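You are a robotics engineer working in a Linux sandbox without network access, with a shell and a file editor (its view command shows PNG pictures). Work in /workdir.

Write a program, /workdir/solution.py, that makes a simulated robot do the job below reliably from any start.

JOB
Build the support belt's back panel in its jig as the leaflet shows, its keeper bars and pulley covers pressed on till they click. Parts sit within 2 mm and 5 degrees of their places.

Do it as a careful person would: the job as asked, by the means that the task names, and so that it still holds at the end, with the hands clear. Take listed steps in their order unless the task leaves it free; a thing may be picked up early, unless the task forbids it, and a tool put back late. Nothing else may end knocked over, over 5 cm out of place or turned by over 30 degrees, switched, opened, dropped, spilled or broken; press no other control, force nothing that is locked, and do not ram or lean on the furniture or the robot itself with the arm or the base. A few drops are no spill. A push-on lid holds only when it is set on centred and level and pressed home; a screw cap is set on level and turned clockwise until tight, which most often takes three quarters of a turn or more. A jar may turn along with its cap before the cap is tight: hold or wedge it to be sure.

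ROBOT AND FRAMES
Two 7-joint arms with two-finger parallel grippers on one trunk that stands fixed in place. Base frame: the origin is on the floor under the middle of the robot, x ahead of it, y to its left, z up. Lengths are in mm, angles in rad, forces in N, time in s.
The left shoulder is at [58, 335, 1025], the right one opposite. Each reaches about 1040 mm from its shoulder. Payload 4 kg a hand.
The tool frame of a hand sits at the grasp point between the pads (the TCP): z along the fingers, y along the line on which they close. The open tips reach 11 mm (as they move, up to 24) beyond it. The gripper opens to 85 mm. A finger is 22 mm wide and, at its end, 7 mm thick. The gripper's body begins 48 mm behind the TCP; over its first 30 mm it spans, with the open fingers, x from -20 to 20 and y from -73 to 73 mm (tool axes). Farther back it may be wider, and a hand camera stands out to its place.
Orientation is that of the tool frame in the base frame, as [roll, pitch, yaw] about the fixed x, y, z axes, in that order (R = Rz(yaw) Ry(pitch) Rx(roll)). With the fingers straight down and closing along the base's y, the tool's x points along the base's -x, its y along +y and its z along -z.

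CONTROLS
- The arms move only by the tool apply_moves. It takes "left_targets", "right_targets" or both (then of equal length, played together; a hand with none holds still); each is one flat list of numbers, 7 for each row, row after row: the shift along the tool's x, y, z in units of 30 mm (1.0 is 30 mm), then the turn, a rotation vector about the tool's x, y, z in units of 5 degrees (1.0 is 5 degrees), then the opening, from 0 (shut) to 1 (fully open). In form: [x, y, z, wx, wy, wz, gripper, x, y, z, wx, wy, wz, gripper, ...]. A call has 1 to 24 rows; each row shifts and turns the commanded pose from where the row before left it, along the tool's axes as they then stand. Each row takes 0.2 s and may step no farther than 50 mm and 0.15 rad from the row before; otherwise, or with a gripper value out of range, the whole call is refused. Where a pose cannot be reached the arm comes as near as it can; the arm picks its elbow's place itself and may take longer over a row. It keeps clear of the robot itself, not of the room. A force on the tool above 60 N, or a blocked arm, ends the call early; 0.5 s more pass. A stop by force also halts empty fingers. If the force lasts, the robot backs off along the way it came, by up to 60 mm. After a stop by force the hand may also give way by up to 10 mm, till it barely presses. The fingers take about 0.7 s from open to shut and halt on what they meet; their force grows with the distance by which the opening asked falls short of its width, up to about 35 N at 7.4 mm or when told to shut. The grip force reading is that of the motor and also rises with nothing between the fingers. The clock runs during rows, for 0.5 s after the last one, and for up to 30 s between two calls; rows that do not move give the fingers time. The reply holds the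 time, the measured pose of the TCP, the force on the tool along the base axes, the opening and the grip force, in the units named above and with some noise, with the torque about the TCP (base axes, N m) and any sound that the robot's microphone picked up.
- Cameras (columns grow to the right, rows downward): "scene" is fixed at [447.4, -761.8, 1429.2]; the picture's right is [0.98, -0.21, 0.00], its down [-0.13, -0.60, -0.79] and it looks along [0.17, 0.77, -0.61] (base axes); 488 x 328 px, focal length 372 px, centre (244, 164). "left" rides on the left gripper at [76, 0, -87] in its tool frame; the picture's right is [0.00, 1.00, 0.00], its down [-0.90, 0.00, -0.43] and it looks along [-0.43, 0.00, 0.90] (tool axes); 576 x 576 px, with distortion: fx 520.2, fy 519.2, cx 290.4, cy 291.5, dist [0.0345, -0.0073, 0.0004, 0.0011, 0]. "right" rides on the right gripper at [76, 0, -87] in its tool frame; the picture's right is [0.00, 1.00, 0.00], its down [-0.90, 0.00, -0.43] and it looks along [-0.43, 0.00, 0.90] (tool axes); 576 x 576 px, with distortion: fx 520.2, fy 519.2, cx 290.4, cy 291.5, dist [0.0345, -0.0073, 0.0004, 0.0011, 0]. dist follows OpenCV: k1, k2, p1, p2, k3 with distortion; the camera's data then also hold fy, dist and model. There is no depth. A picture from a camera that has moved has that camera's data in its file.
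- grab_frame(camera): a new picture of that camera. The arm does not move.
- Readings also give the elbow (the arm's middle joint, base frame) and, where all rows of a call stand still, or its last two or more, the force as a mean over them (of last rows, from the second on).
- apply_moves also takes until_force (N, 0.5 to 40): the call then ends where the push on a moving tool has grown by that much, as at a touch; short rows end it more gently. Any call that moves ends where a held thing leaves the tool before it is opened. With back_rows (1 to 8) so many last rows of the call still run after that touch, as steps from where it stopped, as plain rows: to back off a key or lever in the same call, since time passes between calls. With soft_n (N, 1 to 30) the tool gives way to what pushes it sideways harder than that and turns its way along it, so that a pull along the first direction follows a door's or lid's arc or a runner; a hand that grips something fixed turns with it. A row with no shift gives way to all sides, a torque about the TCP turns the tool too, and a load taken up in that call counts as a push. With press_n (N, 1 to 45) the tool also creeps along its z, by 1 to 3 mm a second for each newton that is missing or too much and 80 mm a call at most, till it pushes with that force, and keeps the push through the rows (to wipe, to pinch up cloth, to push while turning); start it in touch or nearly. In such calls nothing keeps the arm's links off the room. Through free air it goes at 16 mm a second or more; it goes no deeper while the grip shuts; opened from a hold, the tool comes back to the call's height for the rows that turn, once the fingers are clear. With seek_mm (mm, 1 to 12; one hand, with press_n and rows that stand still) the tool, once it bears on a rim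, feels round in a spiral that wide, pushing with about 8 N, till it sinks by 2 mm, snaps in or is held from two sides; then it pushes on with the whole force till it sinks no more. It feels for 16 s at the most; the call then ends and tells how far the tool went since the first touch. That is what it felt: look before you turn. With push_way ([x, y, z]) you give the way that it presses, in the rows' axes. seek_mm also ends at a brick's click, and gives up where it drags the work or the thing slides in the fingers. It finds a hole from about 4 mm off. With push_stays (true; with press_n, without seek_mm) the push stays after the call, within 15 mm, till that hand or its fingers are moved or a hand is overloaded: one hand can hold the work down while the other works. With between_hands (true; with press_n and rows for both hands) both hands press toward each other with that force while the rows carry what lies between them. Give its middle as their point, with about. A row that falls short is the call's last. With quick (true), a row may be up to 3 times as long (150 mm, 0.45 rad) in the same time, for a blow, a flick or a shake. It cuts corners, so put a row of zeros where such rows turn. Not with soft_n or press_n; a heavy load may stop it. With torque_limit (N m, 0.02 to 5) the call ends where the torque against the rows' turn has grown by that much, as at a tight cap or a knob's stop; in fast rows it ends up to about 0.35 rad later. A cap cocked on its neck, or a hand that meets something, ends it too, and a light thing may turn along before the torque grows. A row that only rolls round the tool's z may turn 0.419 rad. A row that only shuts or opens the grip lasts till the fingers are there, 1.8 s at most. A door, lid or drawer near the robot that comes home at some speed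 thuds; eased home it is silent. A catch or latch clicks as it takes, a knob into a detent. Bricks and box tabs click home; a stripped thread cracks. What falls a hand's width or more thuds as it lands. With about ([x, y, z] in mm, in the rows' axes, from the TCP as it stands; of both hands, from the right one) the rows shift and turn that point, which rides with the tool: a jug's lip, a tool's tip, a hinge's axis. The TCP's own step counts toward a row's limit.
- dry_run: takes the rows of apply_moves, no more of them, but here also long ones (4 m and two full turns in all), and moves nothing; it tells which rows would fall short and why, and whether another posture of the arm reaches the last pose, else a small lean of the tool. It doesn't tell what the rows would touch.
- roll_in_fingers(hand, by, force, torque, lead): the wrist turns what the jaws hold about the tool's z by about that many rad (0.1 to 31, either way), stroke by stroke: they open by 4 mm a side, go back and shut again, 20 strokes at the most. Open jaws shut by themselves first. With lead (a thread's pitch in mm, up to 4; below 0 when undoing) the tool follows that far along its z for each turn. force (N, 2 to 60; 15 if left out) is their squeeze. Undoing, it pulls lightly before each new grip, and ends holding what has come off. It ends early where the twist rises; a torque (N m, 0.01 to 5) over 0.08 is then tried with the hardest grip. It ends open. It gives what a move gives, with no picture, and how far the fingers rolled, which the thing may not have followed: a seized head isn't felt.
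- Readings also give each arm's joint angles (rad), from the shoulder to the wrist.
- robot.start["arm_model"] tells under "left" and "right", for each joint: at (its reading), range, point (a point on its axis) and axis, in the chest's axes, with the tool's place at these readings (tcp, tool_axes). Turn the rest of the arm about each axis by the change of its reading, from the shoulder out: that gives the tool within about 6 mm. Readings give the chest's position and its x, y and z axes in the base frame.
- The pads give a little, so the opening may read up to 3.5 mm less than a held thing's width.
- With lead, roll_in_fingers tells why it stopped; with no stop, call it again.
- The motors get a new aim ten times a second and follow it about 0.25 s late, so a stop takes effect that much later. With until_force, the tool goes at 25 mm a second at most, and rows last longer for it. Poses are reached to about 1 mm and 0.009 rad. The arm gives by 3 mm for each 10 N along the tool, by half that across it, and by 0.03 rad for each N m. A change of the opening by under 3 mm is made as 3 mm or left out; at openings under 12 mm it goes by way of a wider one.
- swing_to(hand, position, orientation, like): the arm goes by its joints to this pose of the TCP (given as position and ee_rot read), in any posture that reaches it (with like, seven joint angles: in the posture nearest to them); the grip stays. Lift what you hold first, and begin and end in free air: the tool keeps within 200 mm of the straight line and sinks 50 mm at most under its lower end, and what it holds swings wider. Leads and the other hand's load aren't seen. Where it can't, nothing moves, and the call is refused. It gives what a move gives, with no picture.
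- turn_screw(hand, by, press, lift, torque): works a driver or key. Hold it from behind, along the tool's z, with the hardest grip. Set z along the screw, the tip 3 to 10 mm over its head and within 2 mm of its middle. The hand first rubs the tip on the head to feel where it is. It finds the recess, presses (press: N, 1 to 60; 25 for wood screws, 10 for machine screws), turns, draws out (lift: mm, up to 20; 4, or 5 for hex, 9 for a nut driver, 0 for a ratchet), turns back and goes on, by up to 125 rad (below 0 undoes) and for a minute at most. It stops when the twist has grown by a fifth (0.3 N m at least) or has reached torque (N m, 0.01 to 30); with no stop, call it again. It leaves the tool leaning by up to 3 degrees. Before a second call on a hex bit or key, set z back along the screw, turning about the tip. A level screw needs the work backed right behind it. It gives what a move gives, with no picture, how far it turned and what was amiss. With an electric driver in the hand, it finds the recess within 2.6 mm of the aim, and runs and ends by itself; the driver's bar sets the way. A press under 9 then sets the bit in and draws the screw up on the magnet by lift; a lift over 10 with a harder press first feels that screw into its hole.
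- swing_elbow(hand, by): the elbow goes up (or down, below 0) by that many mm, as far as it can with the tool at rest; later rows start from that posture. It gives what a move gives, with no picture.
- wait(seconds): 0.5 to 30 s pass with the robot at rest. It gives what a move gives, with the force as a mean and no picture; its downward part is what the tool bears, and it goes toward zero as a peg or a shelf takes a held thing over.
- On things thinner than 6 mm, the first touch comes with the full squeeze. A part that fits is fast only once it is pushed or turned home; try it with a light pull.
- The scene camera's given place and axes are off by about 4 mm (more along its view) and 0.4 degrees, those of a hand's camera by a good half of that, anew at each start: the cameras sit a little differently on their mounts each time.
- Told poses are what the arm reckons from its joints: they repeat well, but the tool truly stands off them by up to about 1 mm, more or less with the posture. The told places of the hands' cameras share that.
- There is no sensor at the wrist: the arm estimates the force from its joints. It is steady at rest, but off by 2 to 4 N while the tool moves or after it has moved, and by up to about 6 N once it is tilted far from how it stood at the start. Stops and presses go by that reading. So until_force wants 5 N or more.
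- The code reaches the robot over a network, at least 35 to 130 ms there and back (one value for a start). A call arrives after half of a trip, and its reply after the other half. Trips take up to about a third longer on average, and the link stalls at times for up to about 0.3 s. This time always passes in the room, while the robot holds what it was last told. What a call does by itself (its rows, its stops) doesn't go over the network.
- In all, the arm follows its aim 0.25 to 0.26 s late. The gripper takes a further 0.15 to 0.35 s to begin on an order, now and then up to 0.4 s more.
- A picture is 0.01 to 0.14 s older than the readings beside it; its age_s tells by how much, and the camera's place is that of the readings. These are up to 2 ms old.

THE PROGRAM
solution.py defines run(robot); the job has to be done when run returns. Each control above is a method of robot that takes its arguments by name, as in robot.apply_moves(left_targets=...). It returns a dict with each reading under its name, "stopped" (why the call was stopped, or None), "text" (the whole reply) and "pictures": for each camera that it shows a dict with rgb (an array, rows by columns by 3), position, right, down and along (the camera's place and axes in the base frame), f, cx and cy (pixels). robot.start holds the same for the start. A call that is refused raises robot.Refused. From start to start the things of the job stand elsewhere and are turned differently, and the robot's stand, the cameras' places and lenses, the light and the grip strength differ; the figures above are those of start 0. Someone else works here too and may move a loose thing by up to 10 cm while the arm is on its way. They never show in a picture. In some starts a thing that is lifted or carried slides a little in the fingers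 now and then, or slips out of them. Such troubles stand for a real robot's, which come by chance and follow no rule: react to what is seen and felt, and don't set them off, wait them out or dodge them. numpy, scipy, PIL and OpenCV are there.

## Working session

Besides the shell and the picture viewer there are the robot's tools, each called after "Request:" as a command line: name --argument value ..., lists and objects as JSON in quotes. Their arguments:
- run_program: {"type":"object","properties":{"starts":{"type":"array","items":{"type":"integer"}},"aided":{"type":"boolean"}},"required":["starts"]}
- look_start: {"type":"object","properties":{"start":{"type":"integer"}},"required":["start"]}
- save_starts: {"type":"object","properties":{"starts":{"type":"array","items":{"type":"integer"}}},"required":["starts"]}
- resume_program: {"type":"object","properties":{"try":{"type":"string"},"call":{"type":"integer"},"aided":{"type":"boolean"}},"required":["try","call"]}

Start 0 reads:
clock: 0.0
left_position: [481.8, 250.7, 1046.5]
left_ee_rot: [3.141, 0.0, -3.142]
left_force: [0.0, 0.0, 0.0]
left_moment: [0.0, 0.0, 0.0]
left_finger_gap: 85.2
left_grip_force: 0.1
left_joint angles: [-0.316, 0.384, -0.728, 1.484, 0.257, 1.372, 2.716]
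left_elbow: [203.9, 383.9, 1416.9]
right_position: [441.9, -127.4, 1085.5]
right_ee_rot: [-3.141, 0.0, 3.14]
right_force: [0.0, 0.0, 0.0]
right_moment: [0.0, 0.0, 0.0]
right_finger_gap: 85.2
right_grip_force: 0.1
right_joint angles: [0.096, 0.342, -0.569, 1.372, 0.182, 1.48, 2.485]
right_elbow: [198.1, -323.0, 1422.0]
chest position: [0.1, -0.2, 1024.8]
chest axes: [[1.0, -0.0004, 0.0], [0.0004, 1.0, 0.0], [0.0, 0.0, 1.0]]
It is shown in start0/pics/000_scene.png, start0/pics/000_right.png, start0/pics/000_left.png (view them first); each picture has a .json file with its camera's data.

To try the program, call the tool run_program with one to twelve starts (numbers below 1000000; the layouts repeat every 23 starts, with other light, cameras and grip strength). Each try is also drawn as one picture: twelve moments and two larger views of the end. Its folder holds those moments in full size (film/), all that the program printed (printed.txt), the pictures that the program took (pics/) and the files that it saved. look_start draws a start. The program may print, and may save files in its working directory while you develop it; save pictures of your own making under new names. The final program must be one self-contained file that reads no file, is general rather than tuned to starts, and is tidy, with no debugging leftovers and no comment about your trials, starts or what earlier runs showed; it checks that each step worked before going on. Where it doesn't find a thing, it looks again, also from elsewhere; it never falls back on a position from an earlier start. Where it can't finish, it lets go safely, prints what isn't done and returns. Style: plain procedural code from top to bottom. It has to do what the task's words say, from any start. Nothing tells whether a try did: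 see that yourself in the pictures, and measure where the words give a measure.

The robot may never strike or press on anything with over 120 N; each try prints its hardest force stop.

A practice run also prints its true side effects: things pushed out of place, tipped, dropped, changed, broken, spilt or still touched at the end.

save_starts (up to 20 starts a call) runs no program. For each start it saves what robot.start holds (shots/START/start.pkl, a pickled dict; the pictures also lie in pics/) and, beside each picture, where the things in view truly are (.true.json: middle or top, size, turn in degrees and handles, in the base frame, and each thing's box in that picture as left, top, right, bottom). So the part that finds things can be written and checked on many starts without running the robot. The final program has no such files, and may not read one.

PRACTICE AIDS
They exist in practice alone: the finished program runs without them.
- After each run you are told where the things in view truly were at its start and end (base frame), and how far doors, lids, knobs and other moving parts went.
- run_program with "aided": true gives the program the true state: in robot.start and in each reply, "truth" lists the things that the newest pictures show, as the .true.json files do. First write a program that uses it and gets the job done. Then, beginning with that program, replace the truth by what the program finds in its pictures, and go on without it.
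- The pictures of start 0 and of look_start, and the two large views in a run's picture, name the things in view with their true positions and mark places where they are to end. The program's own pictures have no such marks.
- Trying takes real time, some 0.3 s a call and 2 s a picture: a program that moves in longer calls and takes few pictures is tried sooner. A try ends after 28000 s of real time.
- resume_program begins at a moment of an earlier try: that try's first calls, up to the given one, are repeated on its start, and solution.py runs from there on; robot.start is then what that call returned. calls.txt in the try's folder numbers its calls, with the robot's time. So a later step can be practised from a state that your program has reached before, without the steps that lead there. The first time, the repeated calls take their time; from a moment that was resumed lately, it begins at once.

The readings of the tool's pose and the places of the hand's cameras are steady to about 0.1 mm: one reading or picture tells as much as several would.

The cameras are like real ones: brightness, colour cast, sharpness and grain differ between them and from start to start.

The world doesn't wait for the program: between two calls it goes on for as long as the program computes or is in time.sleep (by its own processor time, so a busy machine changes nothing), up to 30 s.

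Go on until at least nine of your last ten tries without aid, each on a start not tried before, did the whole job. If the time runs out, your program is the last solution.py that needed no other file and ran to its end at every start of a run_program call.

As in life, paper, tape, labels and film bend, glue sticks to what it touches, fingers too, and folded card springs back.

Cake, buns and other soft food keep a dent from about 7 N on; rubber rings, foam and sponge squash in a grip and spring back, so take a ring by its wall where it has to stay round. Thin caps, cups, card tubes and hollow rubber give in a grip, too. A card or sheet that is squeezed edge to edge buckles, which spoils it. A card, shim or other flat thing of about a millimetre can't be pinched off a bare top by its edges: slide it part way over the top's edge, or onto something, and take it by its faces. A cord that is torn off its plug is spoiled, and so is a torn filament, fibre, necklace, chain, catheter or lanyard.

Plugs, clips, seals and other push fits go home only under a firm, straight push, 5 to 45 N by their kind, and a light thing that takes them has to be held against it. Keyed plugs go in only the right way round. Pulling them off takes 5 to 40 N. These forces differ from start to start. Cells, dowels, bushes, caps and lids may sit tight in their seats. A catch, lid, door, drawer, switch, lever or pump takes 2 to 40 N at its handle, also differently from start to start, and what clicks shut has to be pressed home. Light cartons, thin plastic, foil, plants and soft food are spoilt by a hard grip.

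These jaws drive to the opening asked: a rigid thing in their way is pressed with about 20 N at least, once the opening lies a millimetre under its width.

```bash
cd /workdir; ls -laR . | head -50; cat start0/pics/*.json; nproc; free -g; python3 -c "import cv2, scipy, numpy; print(cv2.__version__, scipy.__version__, numpy.__version__)"
```

```text
.:
total 16
drwxr-xr-x  4 agent agent 4096 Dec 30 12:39 .
drwxr-xr-x 22 root  root  4096 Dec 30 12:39 ..
drwxr-xr-x  2 agent agent 4096 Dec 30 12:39 pics
drwxr-xr-x  3 agent agent 4096 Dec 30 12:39 start0

./pics:
total 8
drwxr-xr-x 2 agent agent 4096 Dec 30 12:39 .
drwxr-xr-x 4 agent agent 4096 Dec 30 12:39 ..

./start0:
total 12
drwxr-xr-x 3 agent agent 4096 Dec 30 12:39 .
drwxr-xr-x 4 agent agent 4096 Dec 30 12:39 ..
drwxr-xr-x 2 agent agent 4096 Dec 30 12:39 pics

./start0/pics:
total 1152
drwxr-xr-x 2 agent agent   4096 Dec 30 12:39 .
drwxr-xr-x 3 agent agent   4096 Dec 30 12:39 ..
-rw-r--r-- 1 agent agent    269 Jan  1  1970 000_left.json
-rw-r--r-- 1 agent agent 429978 Jan  1  1970 000_left.png
-rw-r--r-- 1 agent agent    271 Jan  1  1970 000_right.json
-rw-r--r-- 1 agent agent 422400 Jan  1  1970 000_right.png
-rw-r--r-- 1 agent agent    197 Jan  1  1970 000_scene.json
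-rw-r--r-- 1 agent agent 299190 Jan  1  1970 000_scene.png
{"position": [406.6, 251.5, 1132.9], "right": [0.001, 1.0, 0.0011], "down": [0.9027, -0.0014, 0.4302], "along": [0.4302, 0.0006, -0.9027], "f": 520.2, "cx": 290.4, "cy": 291.5, "fy": 519.2, "dist": [0.0345, -0.0073, 0.0004, 0.0011, 0], "model": "radial", "age_s": 0.13}{"position": [365.4, -128.1, 1173.2], "right": [0.0018, 1.0, 0.0005], "down": [0.903, -0.0018, 0.4296], "along": [0.4296, -0.0002, -0.903], "f": 520.2, "cx": 290.4, "cy": 291.5, "fy": 519.2, "dist": [0.0345, -0.0073, 0.0004, 0.0011, 0], "model": "radial", "age_s": 0.121}{"position": [447.4, -761.8, 1429.2], "right": [0.9771, -0.2129, 0.0], "down": [-0.1307, -0.5998, -0.7894], "along": [0.1681, 0.7713, -0.6139], "f": 371.9, "cx": 244.0, "cy": 164.0, "age_s": 0.127}2
               total        used        free      shared  buff/cache   available
Mem:               3           0           3           0           0           3
Swap:              0           0           0
4.12.0 1.16.1 2.3.5
```

View /workdir/start0/pics/000_scene.png

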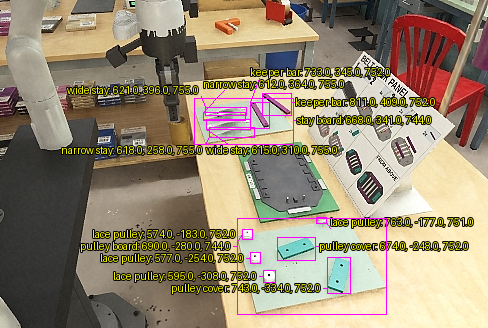

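View /workdir/start0/pics/000_right.png

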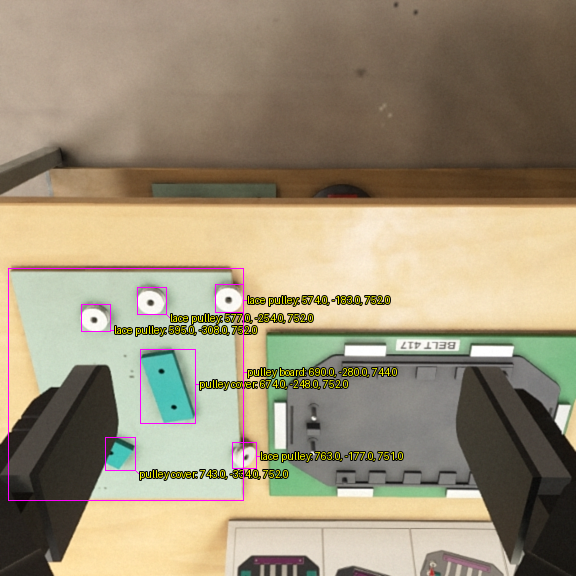

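View /workdir/start0/pics/000_left.png

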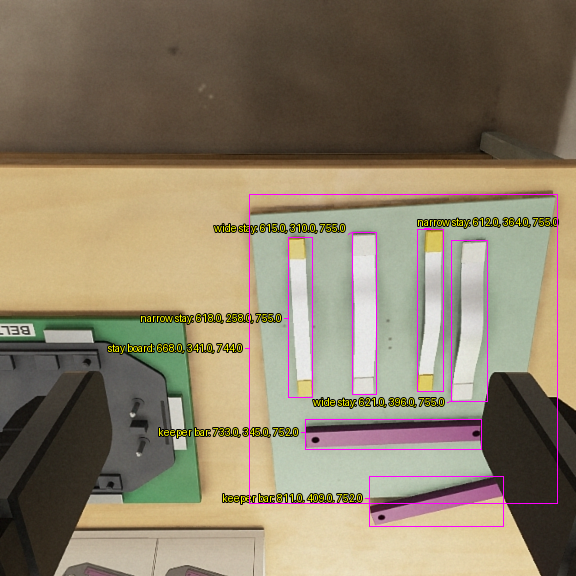

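Request:
save_starts --starts '[0,1,2,3,4,5,6,7,8,9,10,11]'

```text
shots/0: start.pkl, pics/000_scene.true.json, pics/000_right.true.json, pics/000_left.true.json
shots/1: start.pkl, pics/000_scene.true.json, pics/000_right.true.json, pics/000_left.true.json
shots/2: start.pkl, pics/000_scene.true.json, pics/000_right.true.json, pics/000_left.true.json
shots/3: start.pkl, pics/000_scene.true.json, pics/000_right.true.json, pics/000_left.true.json
shots/4: start.pkl, pics/000_scene.true.json, pics/000_right.true.json, pics/000_left.true.json
shots/5: start.pkl, pics/000_scene.true.json, pics/000_right.true.json, pics/000_left.true.json
shots/6: start.pkl, pics/000_scene.true.json, pics/000_right.true.json, pics/000_left.true.json
shots/7: start.pkl, pics/000_scene.true.json, pics/000_right.true.json, pics/000_left.true.json
shots/8: start.pkl, pics/000_scene.true.json, pics/000_right.true.json, pics/000_left.true.json
shots/9: start.pkl, pics/000_scene.true.json, pics/000_right.true.json, pics/000_left.true.json
shots/10: start.pkl, pics/000_scene.true.json, pics/000_right.true.json, pics/000_left.true.json
shots/11: start.pkl, pics/000_scene.true.json, pics/000_right.true.json, pics/000_left.true.json
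```

Request:
look_start --start 1

```text
clock: 0.0
left_position: [468.4, 275.0, 1089.6]
left_ee_rot: [3.14, 0.0, -3.141]
left_force: [0.0, 0.0, 0.0]
left_moment: [0.0, 0.0, 0.0]
left_finger_gap: 85.2
left_grip_force: 0.1
left_joint angles: [-0.536, 0.387, -0.997, 1.417, 0.325, 1.51, 2.697]
left_elbow: [188.0, 416.0, 1415.8]
right_position: [496.3, -220.3, 1001.3]
right_ee_rot: [3.142, -0.002, 3.141]
right_force: [0.0, 0.0, 0.0]
right_moment: [0.0, 0.0, 0.0]
right_finger_gap: 85.2
right_grip_force: 0.0
right_joint angles: [-0.372, 0.569, -1.012, 1.513, 0.489, 1.333, 2.456]
right_elbow: [264.1, -419.2, 1381.9]
chest position: [0.0, -0.1, 1024.8]
chest axes: [[1.0, -0.0004, 0.0], [0.0004, 1.0, 0.0], [0.0, 0.0, 1.0]]
pictures: runs/002_start1/pics/000_scene.png, runs/002_start1/pics/000_right.png, runs/002_start1/pics/000_left.png
```

```bash
cd /workdir; ls shots/0 shots/0/pics; for c in scene left right; do cat shots/0/pics/000_$c.true.json; echo; done; python3 -c "
import pickle
d=pickle.load(open('shots/0/start.pkl','rb'))
for k,v in d.items():
    if k=='pictures':
        for c,p in v.items(): print(c,{a:(b if a!='rgb' else b.shape) for a,b in p.items()})
    else: print(k,repr(v))
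"
```

```text
shots/0:
pics
start.pkl

shots/0/pics:
000_left.json
000_left.png
000_left.true.json
000_right.json
000_right.png
000_right.true.json
000_scene.json
000_scene.png
000_scene.true.json
{"time_s": 0.0, "things": [{"name": "wide stay", "centre": [621.0, 396.0, 755.0], "size": [18.0, 150.0, 15.0], "yaw": -86.0, "tilt": 0, "foot_top_z": [748.0, 763.0], "box": [205, 107, 246, 115]}, {"name": "wide stay", "centre": [615.0, 310.0, 755.0], "size": [18.0, 150.0, 15.0], "yaw": -87.0, "tilt": 0, "foot_top_z": [748.0, 763.0], "box": [206, 119, 250, 129]}, {"name": "narrow stay", "centre": [612.0, 364.0, 755.0], "size": [13.0, 150.0, 15.0], "yaw": -87.0, "tilt": 0, "foot_top_z": [748.0, 763.0], "box": [203, 112, 245, 120]}, {"name": "narrow stay", "centre": [618.0, 258.0, 755.0], "size": [13.0, 150.0, 15.0], "yaw": -87.0, "tilt": 0, "foot_top_z": [748.0, 763.0], "box": [209, 127, 254, 137]}, {"name": "lace pulley", "centre": [763.0, -177.0, 751.0], "size": [24.0, 24.0, 9.0], "yaw": -161.0, "tilt": 41, "foot_top_z": [737.0, 764.0], "box": [316, 217, 326, 223]}, {"name": "lace pulley", "centre": [577.0, -254.0, 752.0], "size": [24.0, 24.0, 9.0], "yaw": -136.0, "tilt": 0, "foot_top_z": [748.0, 757.0], "box": [250, 252, 260, 263]}, {"name": "lace pulley", "centre": [595.0, -308.0, 752.0], "size": [24.0, 24.0, 9.0], "yaw": -139.0, "tilt": 0, "foot_top_z": [748.0, 757.0], "box": [263, 270, 275, 282]}, {"name": "lace pulley", "centre": [574.0, -183.0, 752.0], "size": [24.0, 24.0, 9.0], "yaw": 64.0, "tilt": 0, "foot_top_z": [748.0, 757.0], "box": [242, 229, 252, 239]}, {"name": "keeper bar", "centre": [733.0, 345.0, 752.0], "size": [164.0, 18.0, 9.0], "yaw": -87.0, "tilt": 0, "foot_top_z": [748.0, 757.0], "box": [250, 102, 269, 128]}, {"name": "pulley cover", "centre": [674.0, -248.0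, 752.0], "size": [32.0, 80.0, 8.0], "yaw": -79.0, "tilt": 0, "foot_top_z": [748.0, 756.0], "box": [277, 237, 315, 260]}, {"name": "keeper bar", "centre": [811.0, 409.0, 752.0], "size": [164.0, 18.0, 9.0], "yaw": 109.0, "tilt": 0, "foot_top_z": [748.0, 757.0], "box": [262, 93, 291, 115]}, {"name": "pulley cover", "centre": [743.0, -334.0, 752.0], "size": [32.0, 80.0, 8.0], "yaw": 145.0, "tilt": 0, "foot_top_z": [748.0, 756.0], "box": [327, 257, 350, 293]}, {"name": "stay board", "centre": [668.0, 341.0, 744.0], "size": [230.0, 300.0, 8.0], "yaw": -87.0, "tilt": 0, "foot_top_z": [740.0, 748.0], "box": [194, 98, 293, 144]}, {"name": "pulley board", "centre": [690.0, -280.0, 744.0], "size": [200.0, 280.0, 8.0], "yaw": -90.0, "tilt": 0, "foot_top_z": [740.0, 748.0], "box": [237, 218, 386, 314]}]}
{"time_s": 0.0, "things": [{"name": "wide stay", "centre": [621.0, 396.0, 755.0], "size": [18.0, 150.0, 15.0], "yaw": -86.0, "tilt": 0, "foot_top_z": [748.0, 763.0], "box": [451, 240, 487, 401]}, {"name": "wide stay", "centre": [615.0, 310.0, 755.0], "size": [18.0, 150.0, 15.0], "yaw": -87.0, "tilt": 0, "foot_top_z": [748.0, 763.0], "box": [352, 232, 376, 394]}, {"name": "narrow stay", "centre": [612.0, 364.0, 755.0], "size": [13.0, 150.0, 15.0], "yaw": -87.0, "tilt": 0, "foot_top_z": [748.0, 763.0], "box": [417, 229, 443, 391]}, {"name": "narrow stay", "centre": [618.0, 258.0, 755.0], "size": [13.0, 150.0, 15.0], "yaw": -87.0, "tilt": 0, "foot_top_z": [748.0, 763.0], "box": [288, 237, 312, 397]}, {"name": "lace pulley", "centre": [763.0, -177.0, 751.0], "size": [24.0, 24.0, 9.0], "yaw": -161.0, "tilt": 41, "foot_top_z": [737.0, 764.0]}, {"name": "lace pulley", "centre": [577.0, -254.0, 752.0], "size": [24.0, 24.0, 9.0], "yaw": -136.0, "tilt": 0, "foot_top_z": [748.0, 757.0]}, {"name":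 "lace pulley", "centre": [595.0, -308.0, 752.0], "size": [24.0, 24.0, 9.0], "yaw": -139.0, "tilt": 0, "foot_top_z": [748.0, 757.0]}, {"name": "lace pulley", "centre": [574.0, -183.0, 752.0], "size": [24.0, 24.0, 9.0], "yaw": 64.0, "tilt": 0, "foot_top_z": [748.0, 757.0]}, {"name": "keeper bar", "centre": [733.0, 345.0, 752.0], "size": [164.0, 18.0, 9.0], "yaw": -87.0, "tilt": 0, "foot_top_z": [748.0, 757.0], "box": [305, 419, 481, 449]}, {"name": "pulley cover", "centre": [674.0, -248.0, 752.0], "size": [32.0, 80.0, 8.0], "yaw": -79.0, "tilt": 0, "foot_top_z": [748.0, 756.0]}, {"name": "keeper bar", "centre": [811.0, 409.0, 752.0], "size": [164.0, 18.0, 9.0], "yaw": 109.0, "tilt": 0, "foot_top_z": [748.0, 757.0], "box": [369, 476, 503, 526]}, {"name": "pulley cover", "centre": [743.0, -334.0, 752.0], "size": [32.0, 80.0, 8.0], "yaw": 145.0, "tilt": 0, "foot_top_z": [748.0, 756.0]}, {"name": "stay board", "centre": [668.0, 341.0, 744.0], "size": [230.0, 300.0, 8.0], "yaw": -87.0, "tilt": 0, "foot_top_z": [740.0, 748.0], "box": [249, 194, 557, 503]}, {"name": "pulley board", "centre": [690.0, -280.0, 744.0], "size": [200.0, 280.0, 8.0], "yaw": -90.0, "tilt": 0, "foot_top_z": [740.0, 748.0]}]}
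{"time_s": 0.0, "things": [{"name": "wide stay", "centre": [621.0, 396.0, 755.0], "size": [18.0, 150.0, 15.0], "yaw": -86.0, "tilt": 0, "foot_top_z": [748.0, 763.0]}, {"name": "wide stay", "centre": [615.0, 310.0, 755.0], "size": [18.0, 150.0, 15.0], "yaw": -87.0, "tilt": 0, "foot_top_z": [748.0, 763.0]}, {"name": "narrow stay", "centre": [612.0, 364.0, 755.0], "size": [13.0, 150.0, 15.0], "yaw": -87.0, "tilt": 0, "foot_top_z": [748.0, 763.0]}, {"name": "narrow stay", "centre": [618.0, 258.0, 755.0], "size": [13.0, 150.0, 15.0], "yaw": -87.0, "tilt": 0, "foot_top_z": [748.0, 763.0]}, {"name": "lace pulley", "centre": [763.0, -177.0, 751.0], "size": [24.0, 24.0, 9.0], "yaw": -161.0, "tilt": 41, "foot_top_z": [737.0, 764.0], "box": [232, 442, 256, 468]}, {"name": "lace pulley", "centre": [577.0, -254.0, 752.0], "size": [24.0, 24.0, 9.0], "yaw": -136.0, "tilt": 0, "foot_top_z": [748.0, 757.0], "box": [137, 287, 166, 314]}, {"name": "lace pulley", "centre": [595.0, -308.0, 752.0], "size": [24.0, 24.0, 9.0], "yaw": -139.0, "tilt": 0, "foot_top_z": [748.0, 757.0], "box": [81, 304, 110, 331]}, {"name": "lace pulley", "centre": [574.0, -183.0, 752.0], "size": [24.0, 24.0, 9.0], "yaw": 64.0, "tilt": 0, "foot_top_z": [748.0, 757.0], "box": [215, 284, 243, 312]}, {"name": "keeper bar", "centre": [733.0, 345.0, 752.0], "size": [164.0, 18.0, 9.0], "yaw": -87.0, "tilt": 0, "foot_top_z": [748.0, 757.0]}, {"name": "pulley cover", "centre": [674.0, -248.0, 752.0], "size": [32.0, 80.0, 8.0], "yaw": -79.0, "tilt": 0, "foot_top_z": [748.0, 756.0], "box": [140, 349, 195, 423]}, {"name": "keeper bar", "centre": [811.0, 409.0, 752.0], "size": [164.0, 18.0, 9.0], "yaw": 109.0, "tilt": 0, "foot_top_z": [748.0, 757.0]}, {"name": "pulley cover", "centre": [743.0, -334.0, 752.0], "size": [32.0, 80.0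, 8.0], "yaw": 145.0, "tilt": 0, "foot_top_z": [748.0, 756.0], "box": [105, 437, 135, 470]}, {"name": "stay board", "centre": [668.0, 341.0, 744.0], "size": [230.0, 300.0, 8.0], "yaw": -87.0, "tilt": 0, "foot_top_z": [740.0, 748.0]}, {"name": "pulley board", "centre": [690.0, -280.0, 744.0], "size": [200.0, 280.0, 8.0], "yaw": -90.0, "tilt": 0, "foot_top_z": [740.0, 748.0], "box": [8, 268, 243, 500]}]}
stopped None
text 'clock: 0.0\nleft_position: [481.8, 250.7, 1046.5]\nleft_ee_rot: [3.141, 0.0, -3.142]\nleft_force: [0.0, 0.0, 0.0]\nleft_moment: [0.0, 0.0, 0.0]\nleft_finger_gap: 85.2\nleft_grip_force: 0.1\nleft_joint angles: [-0.316, 0.384, -0.728, 1.484, 0.257, 1.372, 2.716]\nleft_elbow: [203.9, 383.9, 1416.9]\nright_position: [441.9, -127.4, 1085.5]\nright_ee_rot: [-3.141, 0.0, 3.14]\nright_force: [0.0, 0.0, 0.0]\nright_moment: [0.0, 0.0, 0.0]\nright_finger_gap: 85.2\nright_grip_force: 0.1\nright_joint angles: [0.096, 0.342, -0.569, 1.372, 0.182, 1.48, 2.485]\nright_elbow: [198.1, -323.0, 1422.0]\nchest position: [0.1, -0.2, 1024.8]\nchest axes: [[1.0, -0.0004, 0.0], [0.0004, 1.0, 0.0], [0.0, 0.0, 1.0]]'
clock 0.0
left_position [481.8, 250.7, 1046.5]
left_ee_rot [3.141, 0.0, -3.142]
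left_force [0.0, 0.0, 0.0]
left_moment [0.0, 0.0, 0.0]
left_finger_gap 85.2
left_grip_force 0.1
left_joint angles [-0.316, 0.384, -0.728, 1.484, 0.257, 1.372, 2.716]
left_elbow [203.9, 383.9, 1416.9]
right_position [441.9, -127.4, 1085.5]
right_ee_rot [-3.141, 0.0, 3.14]
right_force [0.0, 0.0, 0.0]
right_moment [0.0, 0.0, 0.0]
right_finger_gap 85.2
right_grip_force 0.1
right_joint angles [0.096, 0.342, -0.569, 1.372, 0.182, 1.48, 2.485]
right_elbow [198.1, -323.0, 1422.0]
chest position [0.1, -0.2, 1024.8]
chest axes [[1.0, -0.0004, 0.0], [0.0004, 1.0, 0.0], [0.0, 0.0, 1.0]]
scene {'position': array([ 447.4, -761.8, 1429.2]), 'right': array([ 0.9771, -0.2129,  0.    ]), 'down': array([-0.1307, -0.5998, -0.7894]), 'along': array([ 0.1681,  0.7713, -0.6139]), 'f': 371.9, 'cx': 244.0, 'cy': 164.0, 'age_s': 0.127, 'rgb': (328, 488, 3)}
right {'position': array([ 365.4, -128.1, 1173.2]), 'right': array([1.8e-03, 1.0e+00, 5.0e-04]), 'down': array([ 0.903 , -0.0018,  0.4296]), 'along': array([ 4.296e-01, -2.000e-04, -9.030e-01]), 'f': 520.2, 'cx': 290.4, 'cy': 291.5, 'fy': 519.2, 'dist': array([ 0.0345, -0.0073,  0.0004,  0.0011,  0.    ]), 'model': 'radial', 'age_s': 0.121, 'rgb': (576, 576, 3)}
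left {'position': array([ 406.6,  251.5, 1132.9]), 'right': array([0.001 , 1.    , 0.0011]), 'down': array([ 0.9027, -0.0014,  0.4302]), 'along': array([ 4.302e-01,  6.000e-04, -9.027e-01]), 'f': 520.2, 'cx': 290.4, 'cy': 291.5, 'fy': 519.2, 'dist': array([ 0.0345, -0.0073,  0.0004,  0.0011,  0.    ]), 'model': 'radial', 'age_s': 0.13, 'rgb': (576, 576, 3)}
arm_model {'left': {'at': [-0.3159, 0.3838, -0.72833, 1.48336, 0.25726, 1.37218, 2.71503], 'range': [[-3.05433, 3.05433], [-2.19911, 2.19911], [-3.05433, 3.05433], [0.03491, 2.53073], [-3.05433, 3.05433], [-2.04204, 2.04204], [-3.05433, 3.05433]], 'point': [[60.0, 330.0, -128.4], [58.3, 335.1, 0.0], [131.2, 365.6, 195.1], [203.8, 384.4, 391.8], [387.5, 294.0, 352.2], [482.0, 250.9, 331.3], [481.9, 250.8, 163.8]], 'axis': [[0.0, 0.0, -1.0], [-0.3107, 0.9505, 0.0], [0.3558, 0.1163, 0.9273], [0.3547, 0.9012, -0.2492], [0.8924, -0.4058, -0.1974], [0.414, 0.9103, 0.0003], [0.0, 0.0004, -1.0]], 'slides': [False, False, False, False, False, False, False], 'tcp': [481.9, 250.8, 21.8], 'tool_axes': [[-1.0, 0.0004, 0.0], [0.0004, 1.0, 0.0004], [0.0, 0.0004, -1.0]]}, 'right': {'at': [0.09564, 0.34156, -0.56898, 1.37218, 0.18186, 1.48056, 2.48587], 'range': [[-3.05433, 3.05433], [-2.19911, 2.19911], [-3.05433, 3.05433], [0.03491, 2.53073], [-3.05433, 3.05433], [-2.04204, 2.04204], [-3.05433, 3.05433]], 'point': [[60.0, -330.0, -128.4], [60.5, -335.4, 0.0], [131.3, -335.0, 198.2], [197.7, -323.2, 397.6], [358.6, -191.8, 379.9], [442.2, -127.4, 370.3], [442.0, -127.3, 202.8]], 'axis': [[0.0, 0.0, 1.0], [-0.0954, 0.9954, 0.0], [-0.3334, -0.032, -0.9422], [-0.5857, 0.7902, 0.1805], [-0.7901, -0.6063, 0.0906], [-0.6088, 0.7933, 0.0003], [0.0006, 0.0001, 1.0]], 'slides': [False, False, False, False, False, False, False], 'tcp': [441.9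, -127.3, 60.8], 'tool_axes': [[-1.0, 0.0011, 0.0006], [0.0011, 1.0, -0.0001], [-0.0006, -0.0001, -1.0]]}}
```

```bash
cd /workdir; python3 -c "
from PIL import Image
ims=[Image.open(f'shots/{i}/pics/000_scene.png') for i in range(12)]
W=Image.new('RGB',(488*3,328*4))
for i,m in enumerate(ims): W.paste(m,((i%3)*488,(i//3)*328))
W.save('pics/scenes.png')
m=ims[0].crop((180,30,440,328)).resize((260*4,298*4),Image.LANCZOS); m.save('pics/s0.png')
"
```

```text
(no output)
```

View /workdir/pics/scenes.png

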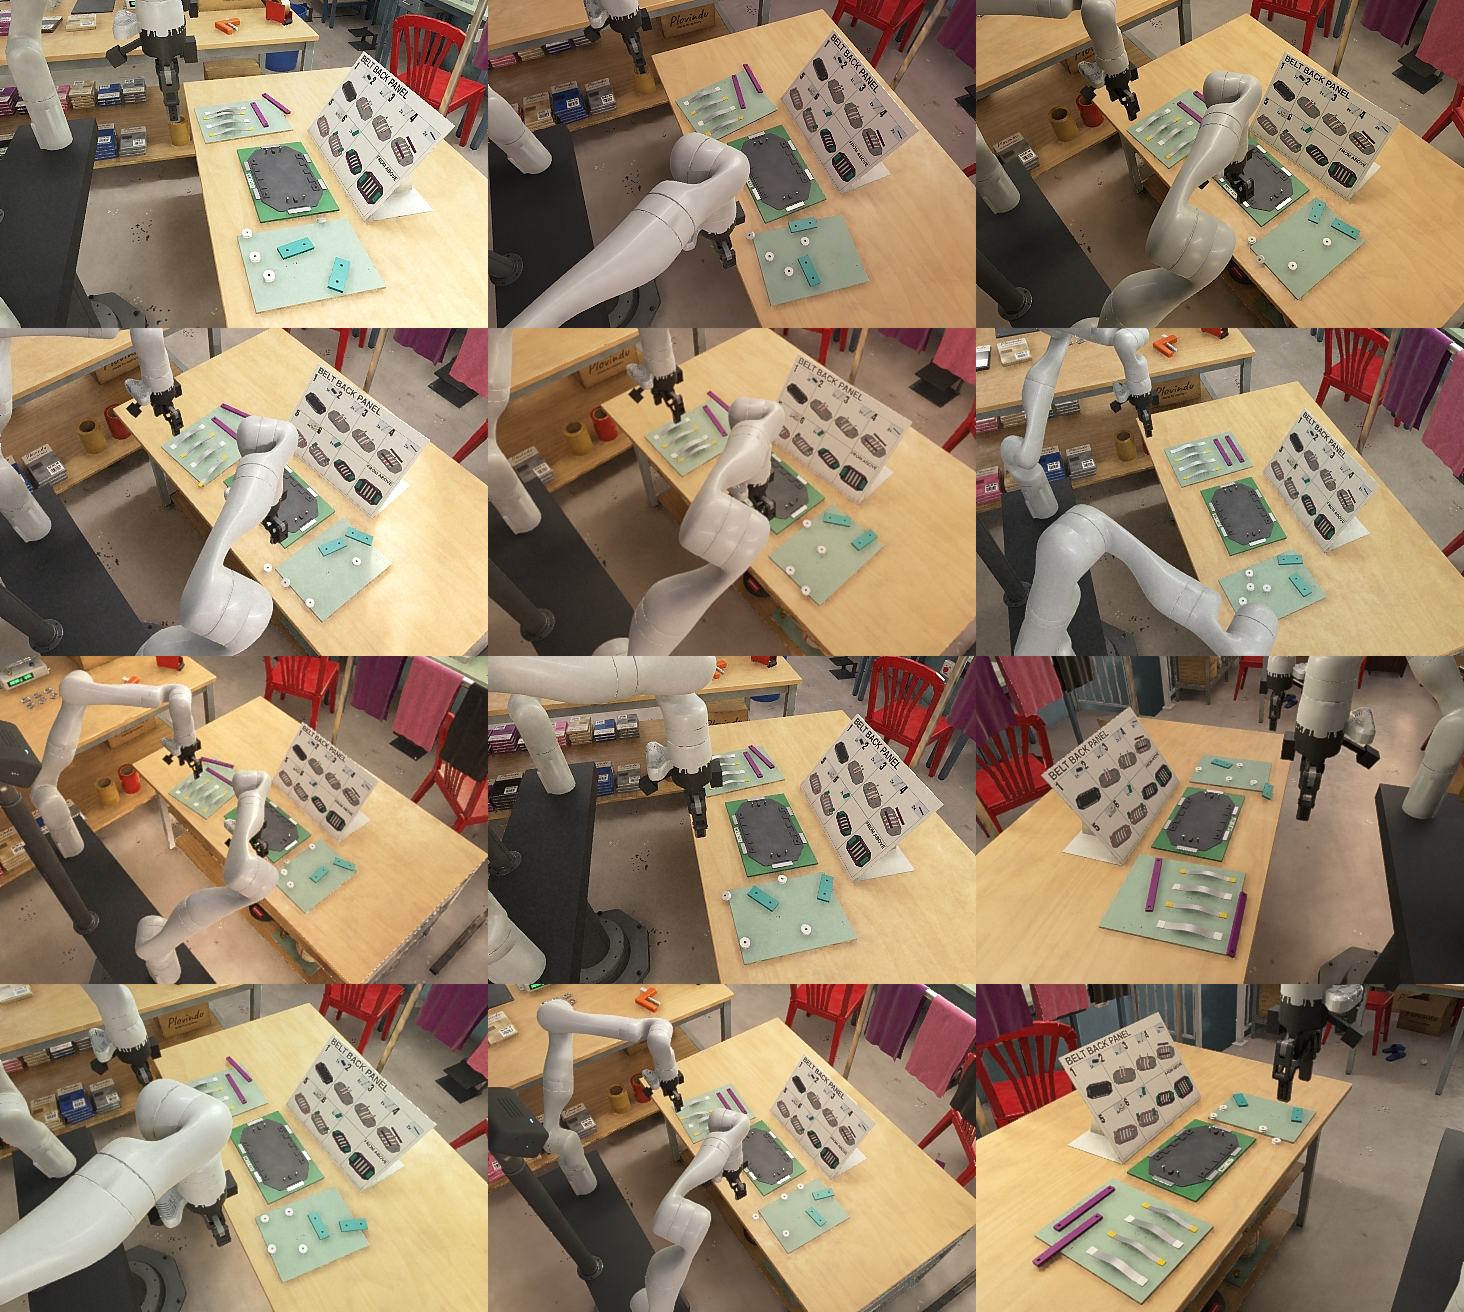

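View /workdir/pics/s0.png

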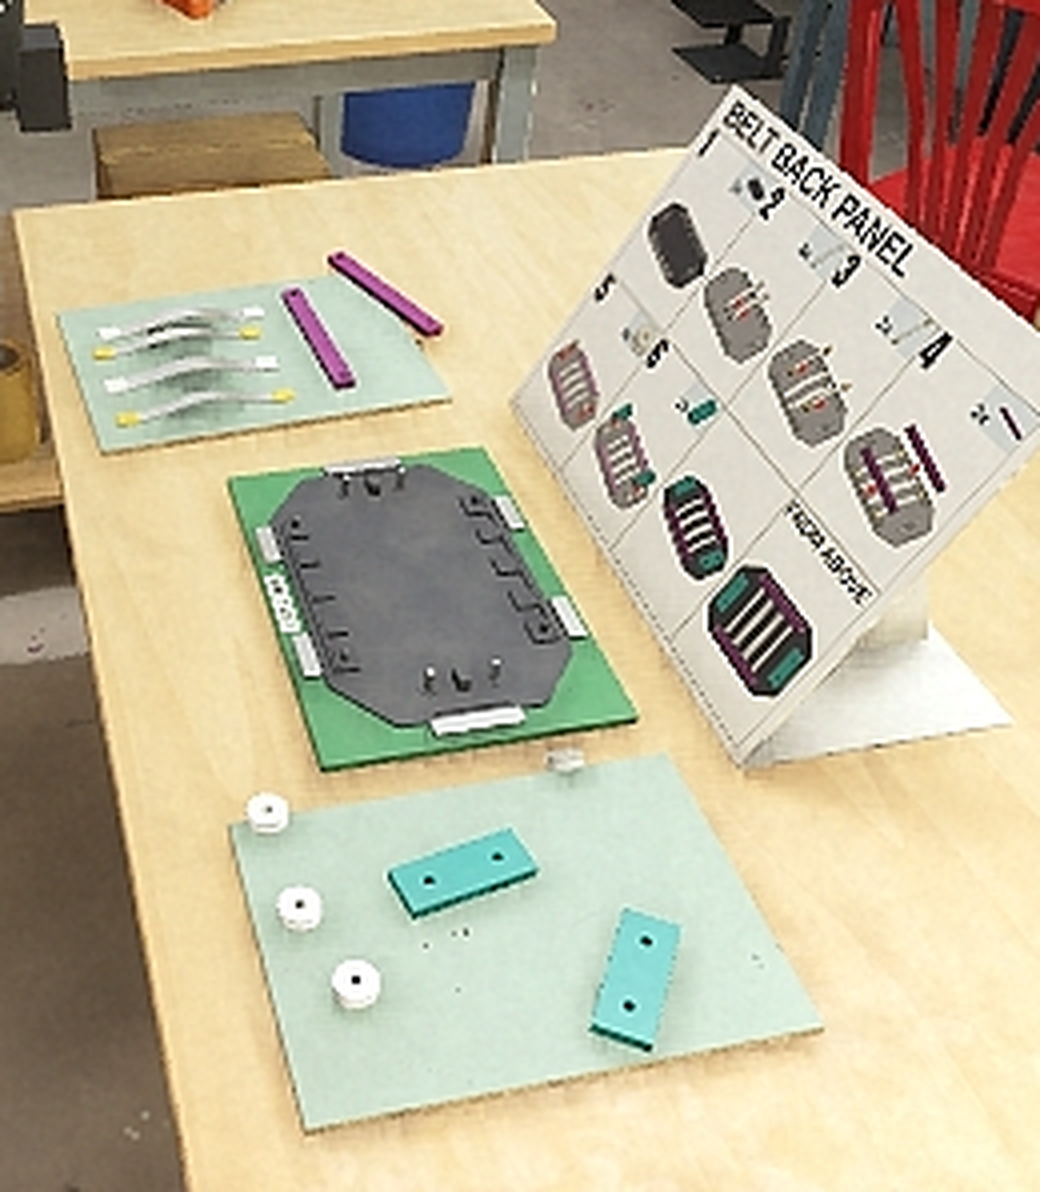

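Request:
save_starts --starts '[12,13,14,15,16,17,18,19,20,21,22,23,24,25]'

```text
shots/12: start.pkl, pics/000_scene.true.json, pics/000_right.true.json, pics/000_left.true.json
shots/13: start.pkl, pics/000_scene.true.json, pics/000_right.true.json, pics/000_left.true.json
shots/14: start.pkl, pics/000_scene.true.json, pics/000_right.true.json, pics/000_left.true.json
shots/15: start.pkl, pics/000_scene.true.json, pics/000_right.true.json, pics/000_left.true.json
shots/16: start.pkl, pics/000_scene.true.json, pics/000_right.true.json, pics/000_left.true.json
shots/17: start.pkl, pics/000_scene.true.json, pics/000_right.true.json, pics/000_left.true.json
shots/18: start.pkl, pics/000_scene.true.json, pics/000_right.true.json, pics/000_left.true.json
shots/19: start.pkl, pics/000_scene.true.json, pics/000_right.true.json, pics/000_left.true.json
shots/20: start.pkl, pics/000_scene.true.json, pics/000_right.true.json, pics/000_left.true.json
shots/21: start.pkl, pics/000_scene.true.json, pics/000_right.true.json, pics/000_left.true.json
shots/22: start.pkl, pics/000_scene.true.json, pics/000_right.true.json, pics/000_left.true.json
shots/23: start.pkl, pics/000_scene.true.json, pics/000_right.true.json, pics/000_left.true.json
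shots/24: start.pkl, pics/000_scene.true.json, pics/000_right.true.json, pics/000_left.true.json
shots/25: start.pkl, pics/000_scene.true.json, pics/000_right.true.json, pics/000_left.true.json
```

```bash
cd /workdir; python3 -c "
import json,pickle
for i in range(26):
    d=pickle.load(open(f'shots/{i}/start.pkl','rb'))
    t=json.load(open(f'shots/{i}/pics/000_scene.true.json'))['things']
    print('==',i,d['left_position'],d['right_position'],d['chest position'])
    s=''
    for k in sorted(t,key=lambda k:k['name']):
        s+=f\"{k['name'][:2]+k['name'].split()[1][0]} {[int(v) for v in k['centre']]} y{k['yaw']:.0f}\"+(f\" T{k['tilt']}\" if k['tilt'] else '')+'; '
    print(s)
"
```

```text
== 0 [481.8, 250.7, 1046.5] [441.9, -127.4, 1085.5] [0.1, -0.2, 1024.8]
keb [733, 345, 752] y-87; keb [811, 409, 752] y109; lap [763, -177, 751] y-161 T41; lap [577, -254, 752] y-136; lap [595, -308, 752] y-139; lap [574, -183, 752] y64; nas [612, 364, 755] y-87; nas [618, 258, 755] y-87; pub [690, -280, 744] y-90; puc [674, -248, 752] y-79; puc [743, -334, 752] y145; stb [668, 341, 744] y-87; wis [621, 396, 755] y-86; wis [615, 310, 755] y-87; 
== 1 [468.4, 275.0, 1089.6] [496.3, -220.3, 1001.3] [0.0, -0.1, 1024.8]
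bas [770, 5, 760] y-90; keb [791, 355, 752] y-100; keb [868, 398, 752] y87 T16; lap [746, -244, 752] y-23; lap [633, -245, 752] y118; lap [665, -301, 752] y42; lap [609, -167, 750] y98 T38; nas [667, 333, 755] y-81; nas [684, 229, 755] y-81; paj [770, 5, 748] y-90; pub [736, -287, 744] y-99; puc [765, -197, 752] y-100; puc [719, -320, 752] y-2; stb [725, 316, 744] y-81; wis [658, 386, 755] y-81; wis [676, 280, 755] y-81; 
== 2 [436.8, 142.7, 1064.4] [492.8, -229.3, 1061.1] [-0.1, 0.1, 1024.8]
bas [720, -95, 760] y-90; keb [731, 234, 752] y-85; keb [810, 241, 752] y-86; lap [596, -400, 752] y-38; lap [727, -411, 752] y74; lap [563, -265, 748] y163 T21; lap [540, -327, 751] y83 T41; nas [609, 250, 755] y-85; nas [618, 145, 755] y-85; paj [720, -95, 748] y-90; pub [682, -379, 744] y-91; puc [782, -320, 752] y-65; puc [804, -416, 752] y-164; stb [666, 229, 744] y-85; wis [605, 304, 755] y-85; wis [633, 207, 755] y-86; 
== 3 [504.6, 200.7, 1029.8] [496.3, -221.9, 1050.4] [0.1, -0.1, 1024.7]
bas [720, -45, 760] y-90; keb [758, 270, 752] y-84; keb [843, 306, 752] y-66 T12; lap [535, -216, 744] y-158; lap [545, -283, 750] y91 T33; lap [749, -362, 752] y3; lap [558, -370, 752] y127; nas [636, 283, 755] y-84; nas [613, 164, 755] y-73; paj [720, -45, 748] y-90; pub [690, -330, 744] y-90; puc [729, -284, 752] y77; puc [817, -309, 752] y-154; stb [694, 263, 744] y-84; wis [631, 337, 755] y-84; wis [642, 230, 755] y-84; 
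== 4 [517.0, 168.0, 1040.8] [506.4, -195.9, 989.5] [-0.1, 0.1, 1024.7]
bas [720, -45, 760] y-90; keb [761, 284, 752] y79; keb [840, 342, 744] y-90; lap [678, -322, 752] y22; lap [563, -312, 752] y-34; lap [708, -232, 752] y-68; lap [554, -382, 752] y67; nas [621, 297, 755] y-90; nas [627, 209, 755] y86; paj [720, -45, 748] y-90; pub [692, -332, 744] y-88; puc [790, -280, 752] y-143; puc [801, -378, 752] y87; stb [676, 271, 744] y-90; wis [621, 351, 755] y-90; wis [621, 243, 755] y-90; 
== 5 [462.0, 286.1, 1048.5] [435.8, -620.0, 1036.7] [0.1, 0.1, 1024.8]
keb [768, 375, 752] y-89; keb [820, 376, 752] y-89; lap [646, -189, 752] y-51; lap [630, -235, 752] y-168; lap [676, -258, 752] y-123; lap [589, -273, 752] y60; nas [647, 398, 755] y-89; nas [650, 292, 755] y-89; puc [793, -188, 752] y-107; puc [781, -282, 752] y9; stb [703, 373, 744] y-89; wis [646, 451, 755] y-89; wis [648, 344, 755] y-89; 
== 6 [526.2, 134.6, 1020.3] [470.4, -272.3, 1004.8] [0.0, -0.2, 1024.9]
bas [720, -95, 760] y-90; keb [743, 241, 752] y-80; keb [790, 321, 752] y119; lap [594, -363, 752] y-102; lap [614, -308, 752] y144; lap [780, -295, 752] y64; lap [656, -278, 750] y162 T33; nas [621, 246, 755] y-80; nas [638, 142, 755] y-80; paj [720, -95, 748] y-90; pub [696, -384, 744] y-91; puc [815, -432, 752] y-155; puc [711, -401, 752] y93; stb [679, 230, 744] y-80; wis [612, 300, 755] y-80; wis [630, 193, 755] y-80; 
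== 7 [495.6, 223.5, 1024.6] [495.2, -225.6, 1035.3] [0.1, 0.1, 1024.7]
bas [720, -45, 760] y-90; keb [760, 291, 752] y-84; keb [805, 333, 752] y107; lap [705, -233, 752] y-79; lap [563, -384, 752] y104; lap [546, -248, 751] y101 T39; lap [715, -384, 752] y-138; nas [638, 304, 755] y-84; nas [649, 199, 755] y-84; paj [720, -45, 748] y-90; pub [690, -330, 744] y-90; puc [810, -283, 752] y-32; puc [638, -278, 752] y-141; stb [695, 284, 744] y-84; wis [632, 358, 755] y-84; wis [644, 250, 755] y-84; 
== 8 [438.0, 140.3, 1052.0] [551.4, -328.5, 989.3] [-0.2, -0.0, 1024.7]
bas [720, -95, 760] y-90; keb [760, 180, 752] y-75; keb [532, 231, 749] y-88 T38; lap [820, -362, 752] y-13; lap [692, -328, 752] y27; lap [677, -431, 752] y-88; lap [602, -329, 752] y44; nas [634, 226, 755] y-88; nas [638, 120, 755] y-88; paj [720, -95, 748] y-90; pub [695, -390, 744] y-88; puc [747, -427, 752] y74; puc [546, -296, 750] y-179 T22; stb [690, 202, 744] y-88; wis [631, 280, 755] y-88; wis [636, 172, 755] y-88; 
== 9 [412.7, 203.2, 1084.0] [424.7, -177.3, 1081.7] [-0.0, 0.0, 1024.8]
keb [728, 375, 752] y-91; keb [784, 465, 752] y99; lap [659, -152, 752] y-126; lap [560, -225, 752] y179; lap [639, -263, 752] y-100; lap [583, -137, 752] y116; nas [608, 402, 755] y-91; nas [607, 296, 755] y-91; pub [690, -228, 744] y-95; puc [717, -225, 752] y-5; puc [811, -270, 752] y-110; wis [609, 456, 755] y-91; wis [608, 348, 755] y-91; 
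== 10 [461.9, 286.4, 1023.5] [435.6, -146.0, 1061.5] [-0.1, 0.1, 1024.6]
bas [720, 55, 760] y-90; keb [739, 360, 752] y-95; keb [790, 355, 752] y-95; lap [591, -272, 752] y43; lap [677, -148, 752] y157; lap [540, -155, 744] y140; lap [756, -146, 752] y-42; nas [600, 387, 755] y74; nas [612, 291, 755] y-95; paj [720, 55, 748] y-90; pub [698, -243, 744] y-93; puc [810, -220, 752] y73; puc [726, -278, 752] y-176; stb [674, 365, 744] y-95; wis [626, 450, 755] y-95; wis [617, 342, 755] y-95; 
== 11 [418.8, 190.0, 1085.4] [436.0, -145.8, 1093.2] [0.0, 0.0, 1024.8]
keb [770, 443, 752] y-94; keb [811, 359, 752] y-92; lap [620, -149, 752] y116; lap [781, -136, 752] y152; lap [781, -196, 752] y31; lap [564, -121, 744] y-95; nas [640, 392, 755] y-92; nas [636, 286, 755] y-92; pub [661, -235, 744] y-88; puc [567, -280, 752] y-161; puc [762, -273, 752] y43; wis [642, 446, 755] y-92; wis [638, 338, 755] y-92; 
== 12 [510.5, 185.7, 1028.1] [484.9, -244.4, 1009.3] [-0.1, -0.1, 1024.9]
bas [720, -45, 760] y-90; keb [774, 358, 752] y92; keb [816, 258, 752] y-92; lap [686, -239, 752] y-167; lap [551, -384, 752] y58; lap [587, -302, 752] y-101; lap [656, -315, 752] y170; nas [645, 289, 755] y-92; nas [641, 184, 755] y-92; paj [720, -45, 748] y-90; pub [690, -330, 744] y-90; puc [754, -258, 752] y20; puc [778, -373, 752] y145; stb [699, 262, 744] y-92; wis [616, 356, 755] y95; wis [643, 236, 755] y-92; 
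== 13 [429.5, 163.9, 1067.3] [478.5, -258.2, 1051.2] [-0.1, 0.1, 1024.8]
bas [720, -45, 760] y-90; keb [755, 255, 752] y-90; keb [845, 318, 752] y-49 T7; lap [544, -255, 752] y130; lap [775, -317, 752] y-37; lap [581, -348, 752] y157; lap [603, -237, 752] y9; nas [632, 263, 755] y-93; nas [652, 143, 755] y-96; paj [720, -45, 748] y-90; pub [667, -325, 744] y-90; puc [681, -366, 752] y-129; puc [743, -236, 752] y-95; stb [690, 255, 744] y-90; wis [597, 356, 754] y60 T14; wis [635, 227, 755] y-90; 
== 14 [424.0, 176.9, 1085.5] [495.8, -222.7, 1054.6] [0.0, -0.1, 1024.9]
bas [720, -95, 760] y-90; keb [741, 234, 752] y-87; keb [815, 312, 752] y99; lap [625, -303, 752] y115; lap [576, -258, 744] y-90; lap [552, -367, 752] y-118; lap [546, -315, 750] y-23 T37; nas [620, 253, 755] y-87; nas [625, 147, 755] y-87; paj [720, -95, 748] y-90; pub [690, -380, 744] y-90; puc [797, -309, 752] y179; puc [640, -410, 752] y-96; stb [676, 230, 744] y-87; wis [617, 307, 755] y-87; wis [696, 94, 749] y91 T90; 
== 15 [447.4, 104.4, 1047.9] [451.0, -303.3, 1028.5] [0.0, -0.0, 1024.8]
bas [720, -95, 760] y-90; keb [757, 216, 752] y-90; keb [792, 286, 752] y-91; lap [683, -416, 752] y48; lap [609, -416, 752] y99; lap [708, -319, 752] y-75; lap [600, -325, 752] y-132; nas [638, 243, 755] y-90; nas [651, 117, 755] y82; paj [720, -95, 748] y-90; pub [698, -402, 744] y-83; puc [785, -332, 752] y142; puc [777, -434, 752] y-83; stb [692, 216, 744] y-90; wis [638, 297, 755] y-90; wis [637, 189, 755] y-90; 
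== 16 [510.3, 185.5, 1017.6] [509.1, -189.4, 993.3] [-0.0, -0.1, 1024.9]
bas [720, -45, 760] y-90; keb [757, 282, 752] y-89; keb [838, 353, 752] y-83; lap [542, -224, 749] y3 T24; lap [600, -235, 752] y126; lap [553, -352, 752] y51; lap [685, -363, 752] y92; nas [636, 305, 755] y-89; nas [656, 173, 755] y-76; paj [720, -45, 748] y-90; pub [690, -330, 744] y-90; puc [802, -269, 752] y-17; puc [747, -372, 752] y166; stb [692, 280, 744] y-89; wis [635, 359, 755] y-89; wis [638, 251, 755] y-89; 
== 17 [482.0, 251.4, 996.4] [520.0, -155.6, 1015.3] [0.2, 0.0, 1025.0]
bas [720, 5, 760] y-90; keb [748, 277, 752] y-81; keb [824, 400, 752] y-107; lap [560, -321, 752] y149; lap [593, -210, 752] y-151; lap [632, -314, 752] y-39; lap [788, -188, 752] y-5; nas [635, 331, 755] y-90; nas [635, 225, 755] y-90; paj [720, 5, 748] y-90; pub [690, -280, 744] y-90; puc [678, -208, 752] y13; puc [763, -258, 752] y13; stb [690, 305, 744] y-90; wis [659, 408, 755] y78; wis [635, 277, 755] y-90; 
== 18 [443.9, 118.1, 1081.2] [468.4, -276.1, 1019.6] [0.0, -0.1, 1025.0]
bas [720, -95, 760] y-90; keb [746, 224, 752] y-86; keb [798, 227, 752] y-86; lap [793, -305, 752] y87; lap [552, -359, 752] y38; lap [813, -379, 752] y-29; lap [643, -305, 752] y180; nas [624, 242, 755] y-86; nas [642, 150, 755] y88; paj [720, -95, 748] y-90; pub [690, -394, 744] y-91; puc [588, -423, 752] y61; puc [723, -322, 752] y-15; stb [681, 219, 744] y-86; wis [621, 296, 755] y-86; wis [628, 188, 755] y-86; 
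== 19 [425.4, 175.1, 1090.0] [426.3, -172.1, 1069.2] [0.0, 0.0, 1024.9]
keb [769, 257, 752] y-92; keb [821, 256, 752] y-92; lap [606, -345, 752] y126; lap [755, -230, 752] y7; lap [714, -279, 752] y133; lap [612, -258, 752] y114; nas [650, 286, 755] y-92; nas [665, 157, 755] y-106; pub [681, -325, 744] y-92; puc [540, -265, 751] y-31 T13; puc [717, -358, 752] y-165; wis [651, 340, 755] y-92; wis [648, 232, 755] y-92; 
== 20 [467.3, 277.6, 1016.9] [435.1, -148.8, 1048.4] [-0.1, 0.2, 1024.7]
bas [720, 55, 760] y-90; keb [739, 360, 752] y-89; keb [824, 416, 752] y-119 T9; lap [667, -157, 752] y171; lap [544, -165, 744] y44; lap [581, -117, 744] y79; lap [745, -156, 752] y-85; nas [619, 385, 755] y-89; nas [620, 279, 755] y-89; paj [720, 55, 748] y-90; pub [701, -247, 744] y-87; puc [608, -280, 752] y-144; puc [733, -276, 752] y-133; stb [674, 359, 744] y-89; wis [618, 438, 755] y-89; wis [620, 331, 755] y-89; 
== 21 [480.3, 254.1, 1056.9] [444.7, -115.7, 1086.2] [0.1, 0.1, 1024.7]
bas [720, 5, 760] y-90; keb [779, 215, 752] y168; keb [723, 425, 750] y-178 T33; lap [811, -196, 752] y-149; lap [610, -273, 752] y-13; lap [726, -188, 752] y159; lap [573, -326, 752] y-126; nas [635, 331, 755] y-90; nas [606, 200, 755] y-104; puc [547, -219, 752] y99 T10; puc [819, -319, 752] y154; stb [690, 305, 744] y-90; wis [635, 385, 755] y-90; wis [635, 277, 755] y-90; 
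== 22 [527.0, 132.9, 984.0] [540.7, -356.8, 1010.3] [0.1, 0.1, 1024.9]
bas [720, -95, 760] y-90; keb [748, 191, 752] y-91; keb [813, 271, 752] y-102; lap [804, -426, 752] y177; lap [576, -406, 752] y176; lap [585, -321, 752] y39; lap [634, -335, 752] y-31; nas [629, 219, 755] y-91; nas [627, 113, 755] y-91; paj [720, -95, 748] y-90; pub [676, -406, 744] y-83; puc [776, -322, 752] y-132; puc [732, -432, 752] y10; stb [683, 192, 744] y-91; wis [653, 284, 755] y-63; wis [596, 159, 755] y85; 
== 23 [477.3, 259.6, 996.1] [416.0, -195.0, 1084.2] [0.1, 0.0, 1024.8]
bas [720, 5, 760] y-90; keb [733, 345, 752] y-87; keb [811, 409, 752] y109; lap [763, -177, 751] y-161 T41; lap [577, -254, 752] y-136; lap [595, -308, 752] y-139; lap [574, -183, 752] y64; nas [612, 364, 755] y-87; nas [618, 258, 755] y-87; paj [720, 5, 748] y-90; pub [690, -280, 744] y-90; puc [674, -248, 752] y-79; puc [743, -334, 752] y145; stb [668, 341, 744] y-87; wis [621, 396, 755] y-86; wis [615, 310, 755] y-87; 
== 24 [502.9, 206.3, 1007.0] [509.8, -188.0, 1003.4] [-0.2, -0.1, 1024.8]
bas [770, 5, 760] y-90; keb [791, 356, 752] y-100; keb [868, 399, 752] y87 T16; lap [746, -243, 752] y-23; lap [633, -245, 752] y118; lap [665, -301, 752] y42; lap [609, -167, 750] y98 T38; nas [667, 333, 755] y-81; nas [684, 229, 755] y-81; paj [770, 5, 748] y-90; pub [736, -286, 744] y-99; puc [765, -197, 752] y-100; puc [719, -320, 752] y-2; stb [725, 317, 744] y-81; wis [658, 387, 755] y-81; wis [676, 280, 755] y-81; 
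== 25 [442.0, 126.9, 1087.8] [471.0, -270.7, 1067.4] [0.1, -0.1, 1024.7]
bas [720, -95, 760] y-90; keb [731, 234, 752] y-85; keb [810, 241, 752] y-86; lap [596, -400, 752] y-38; lap [727, -411, 752] y74; lap [563, -265, 748] y163 T21; lap [540, -327, 751] y83 T41; nas [609, 250, 755] y-85; nas [618, 145, 755] y-85; paj [720, -95, 748] y-90; pub [682, -379, 744] y-91; puc [782, -320, 752] y-65; puc [804, -416, 752] y-164; stb [666, 229, 744] y-85; wis [605, 304, 755] y-85; wis [633, 207, 755] y-86; 
```

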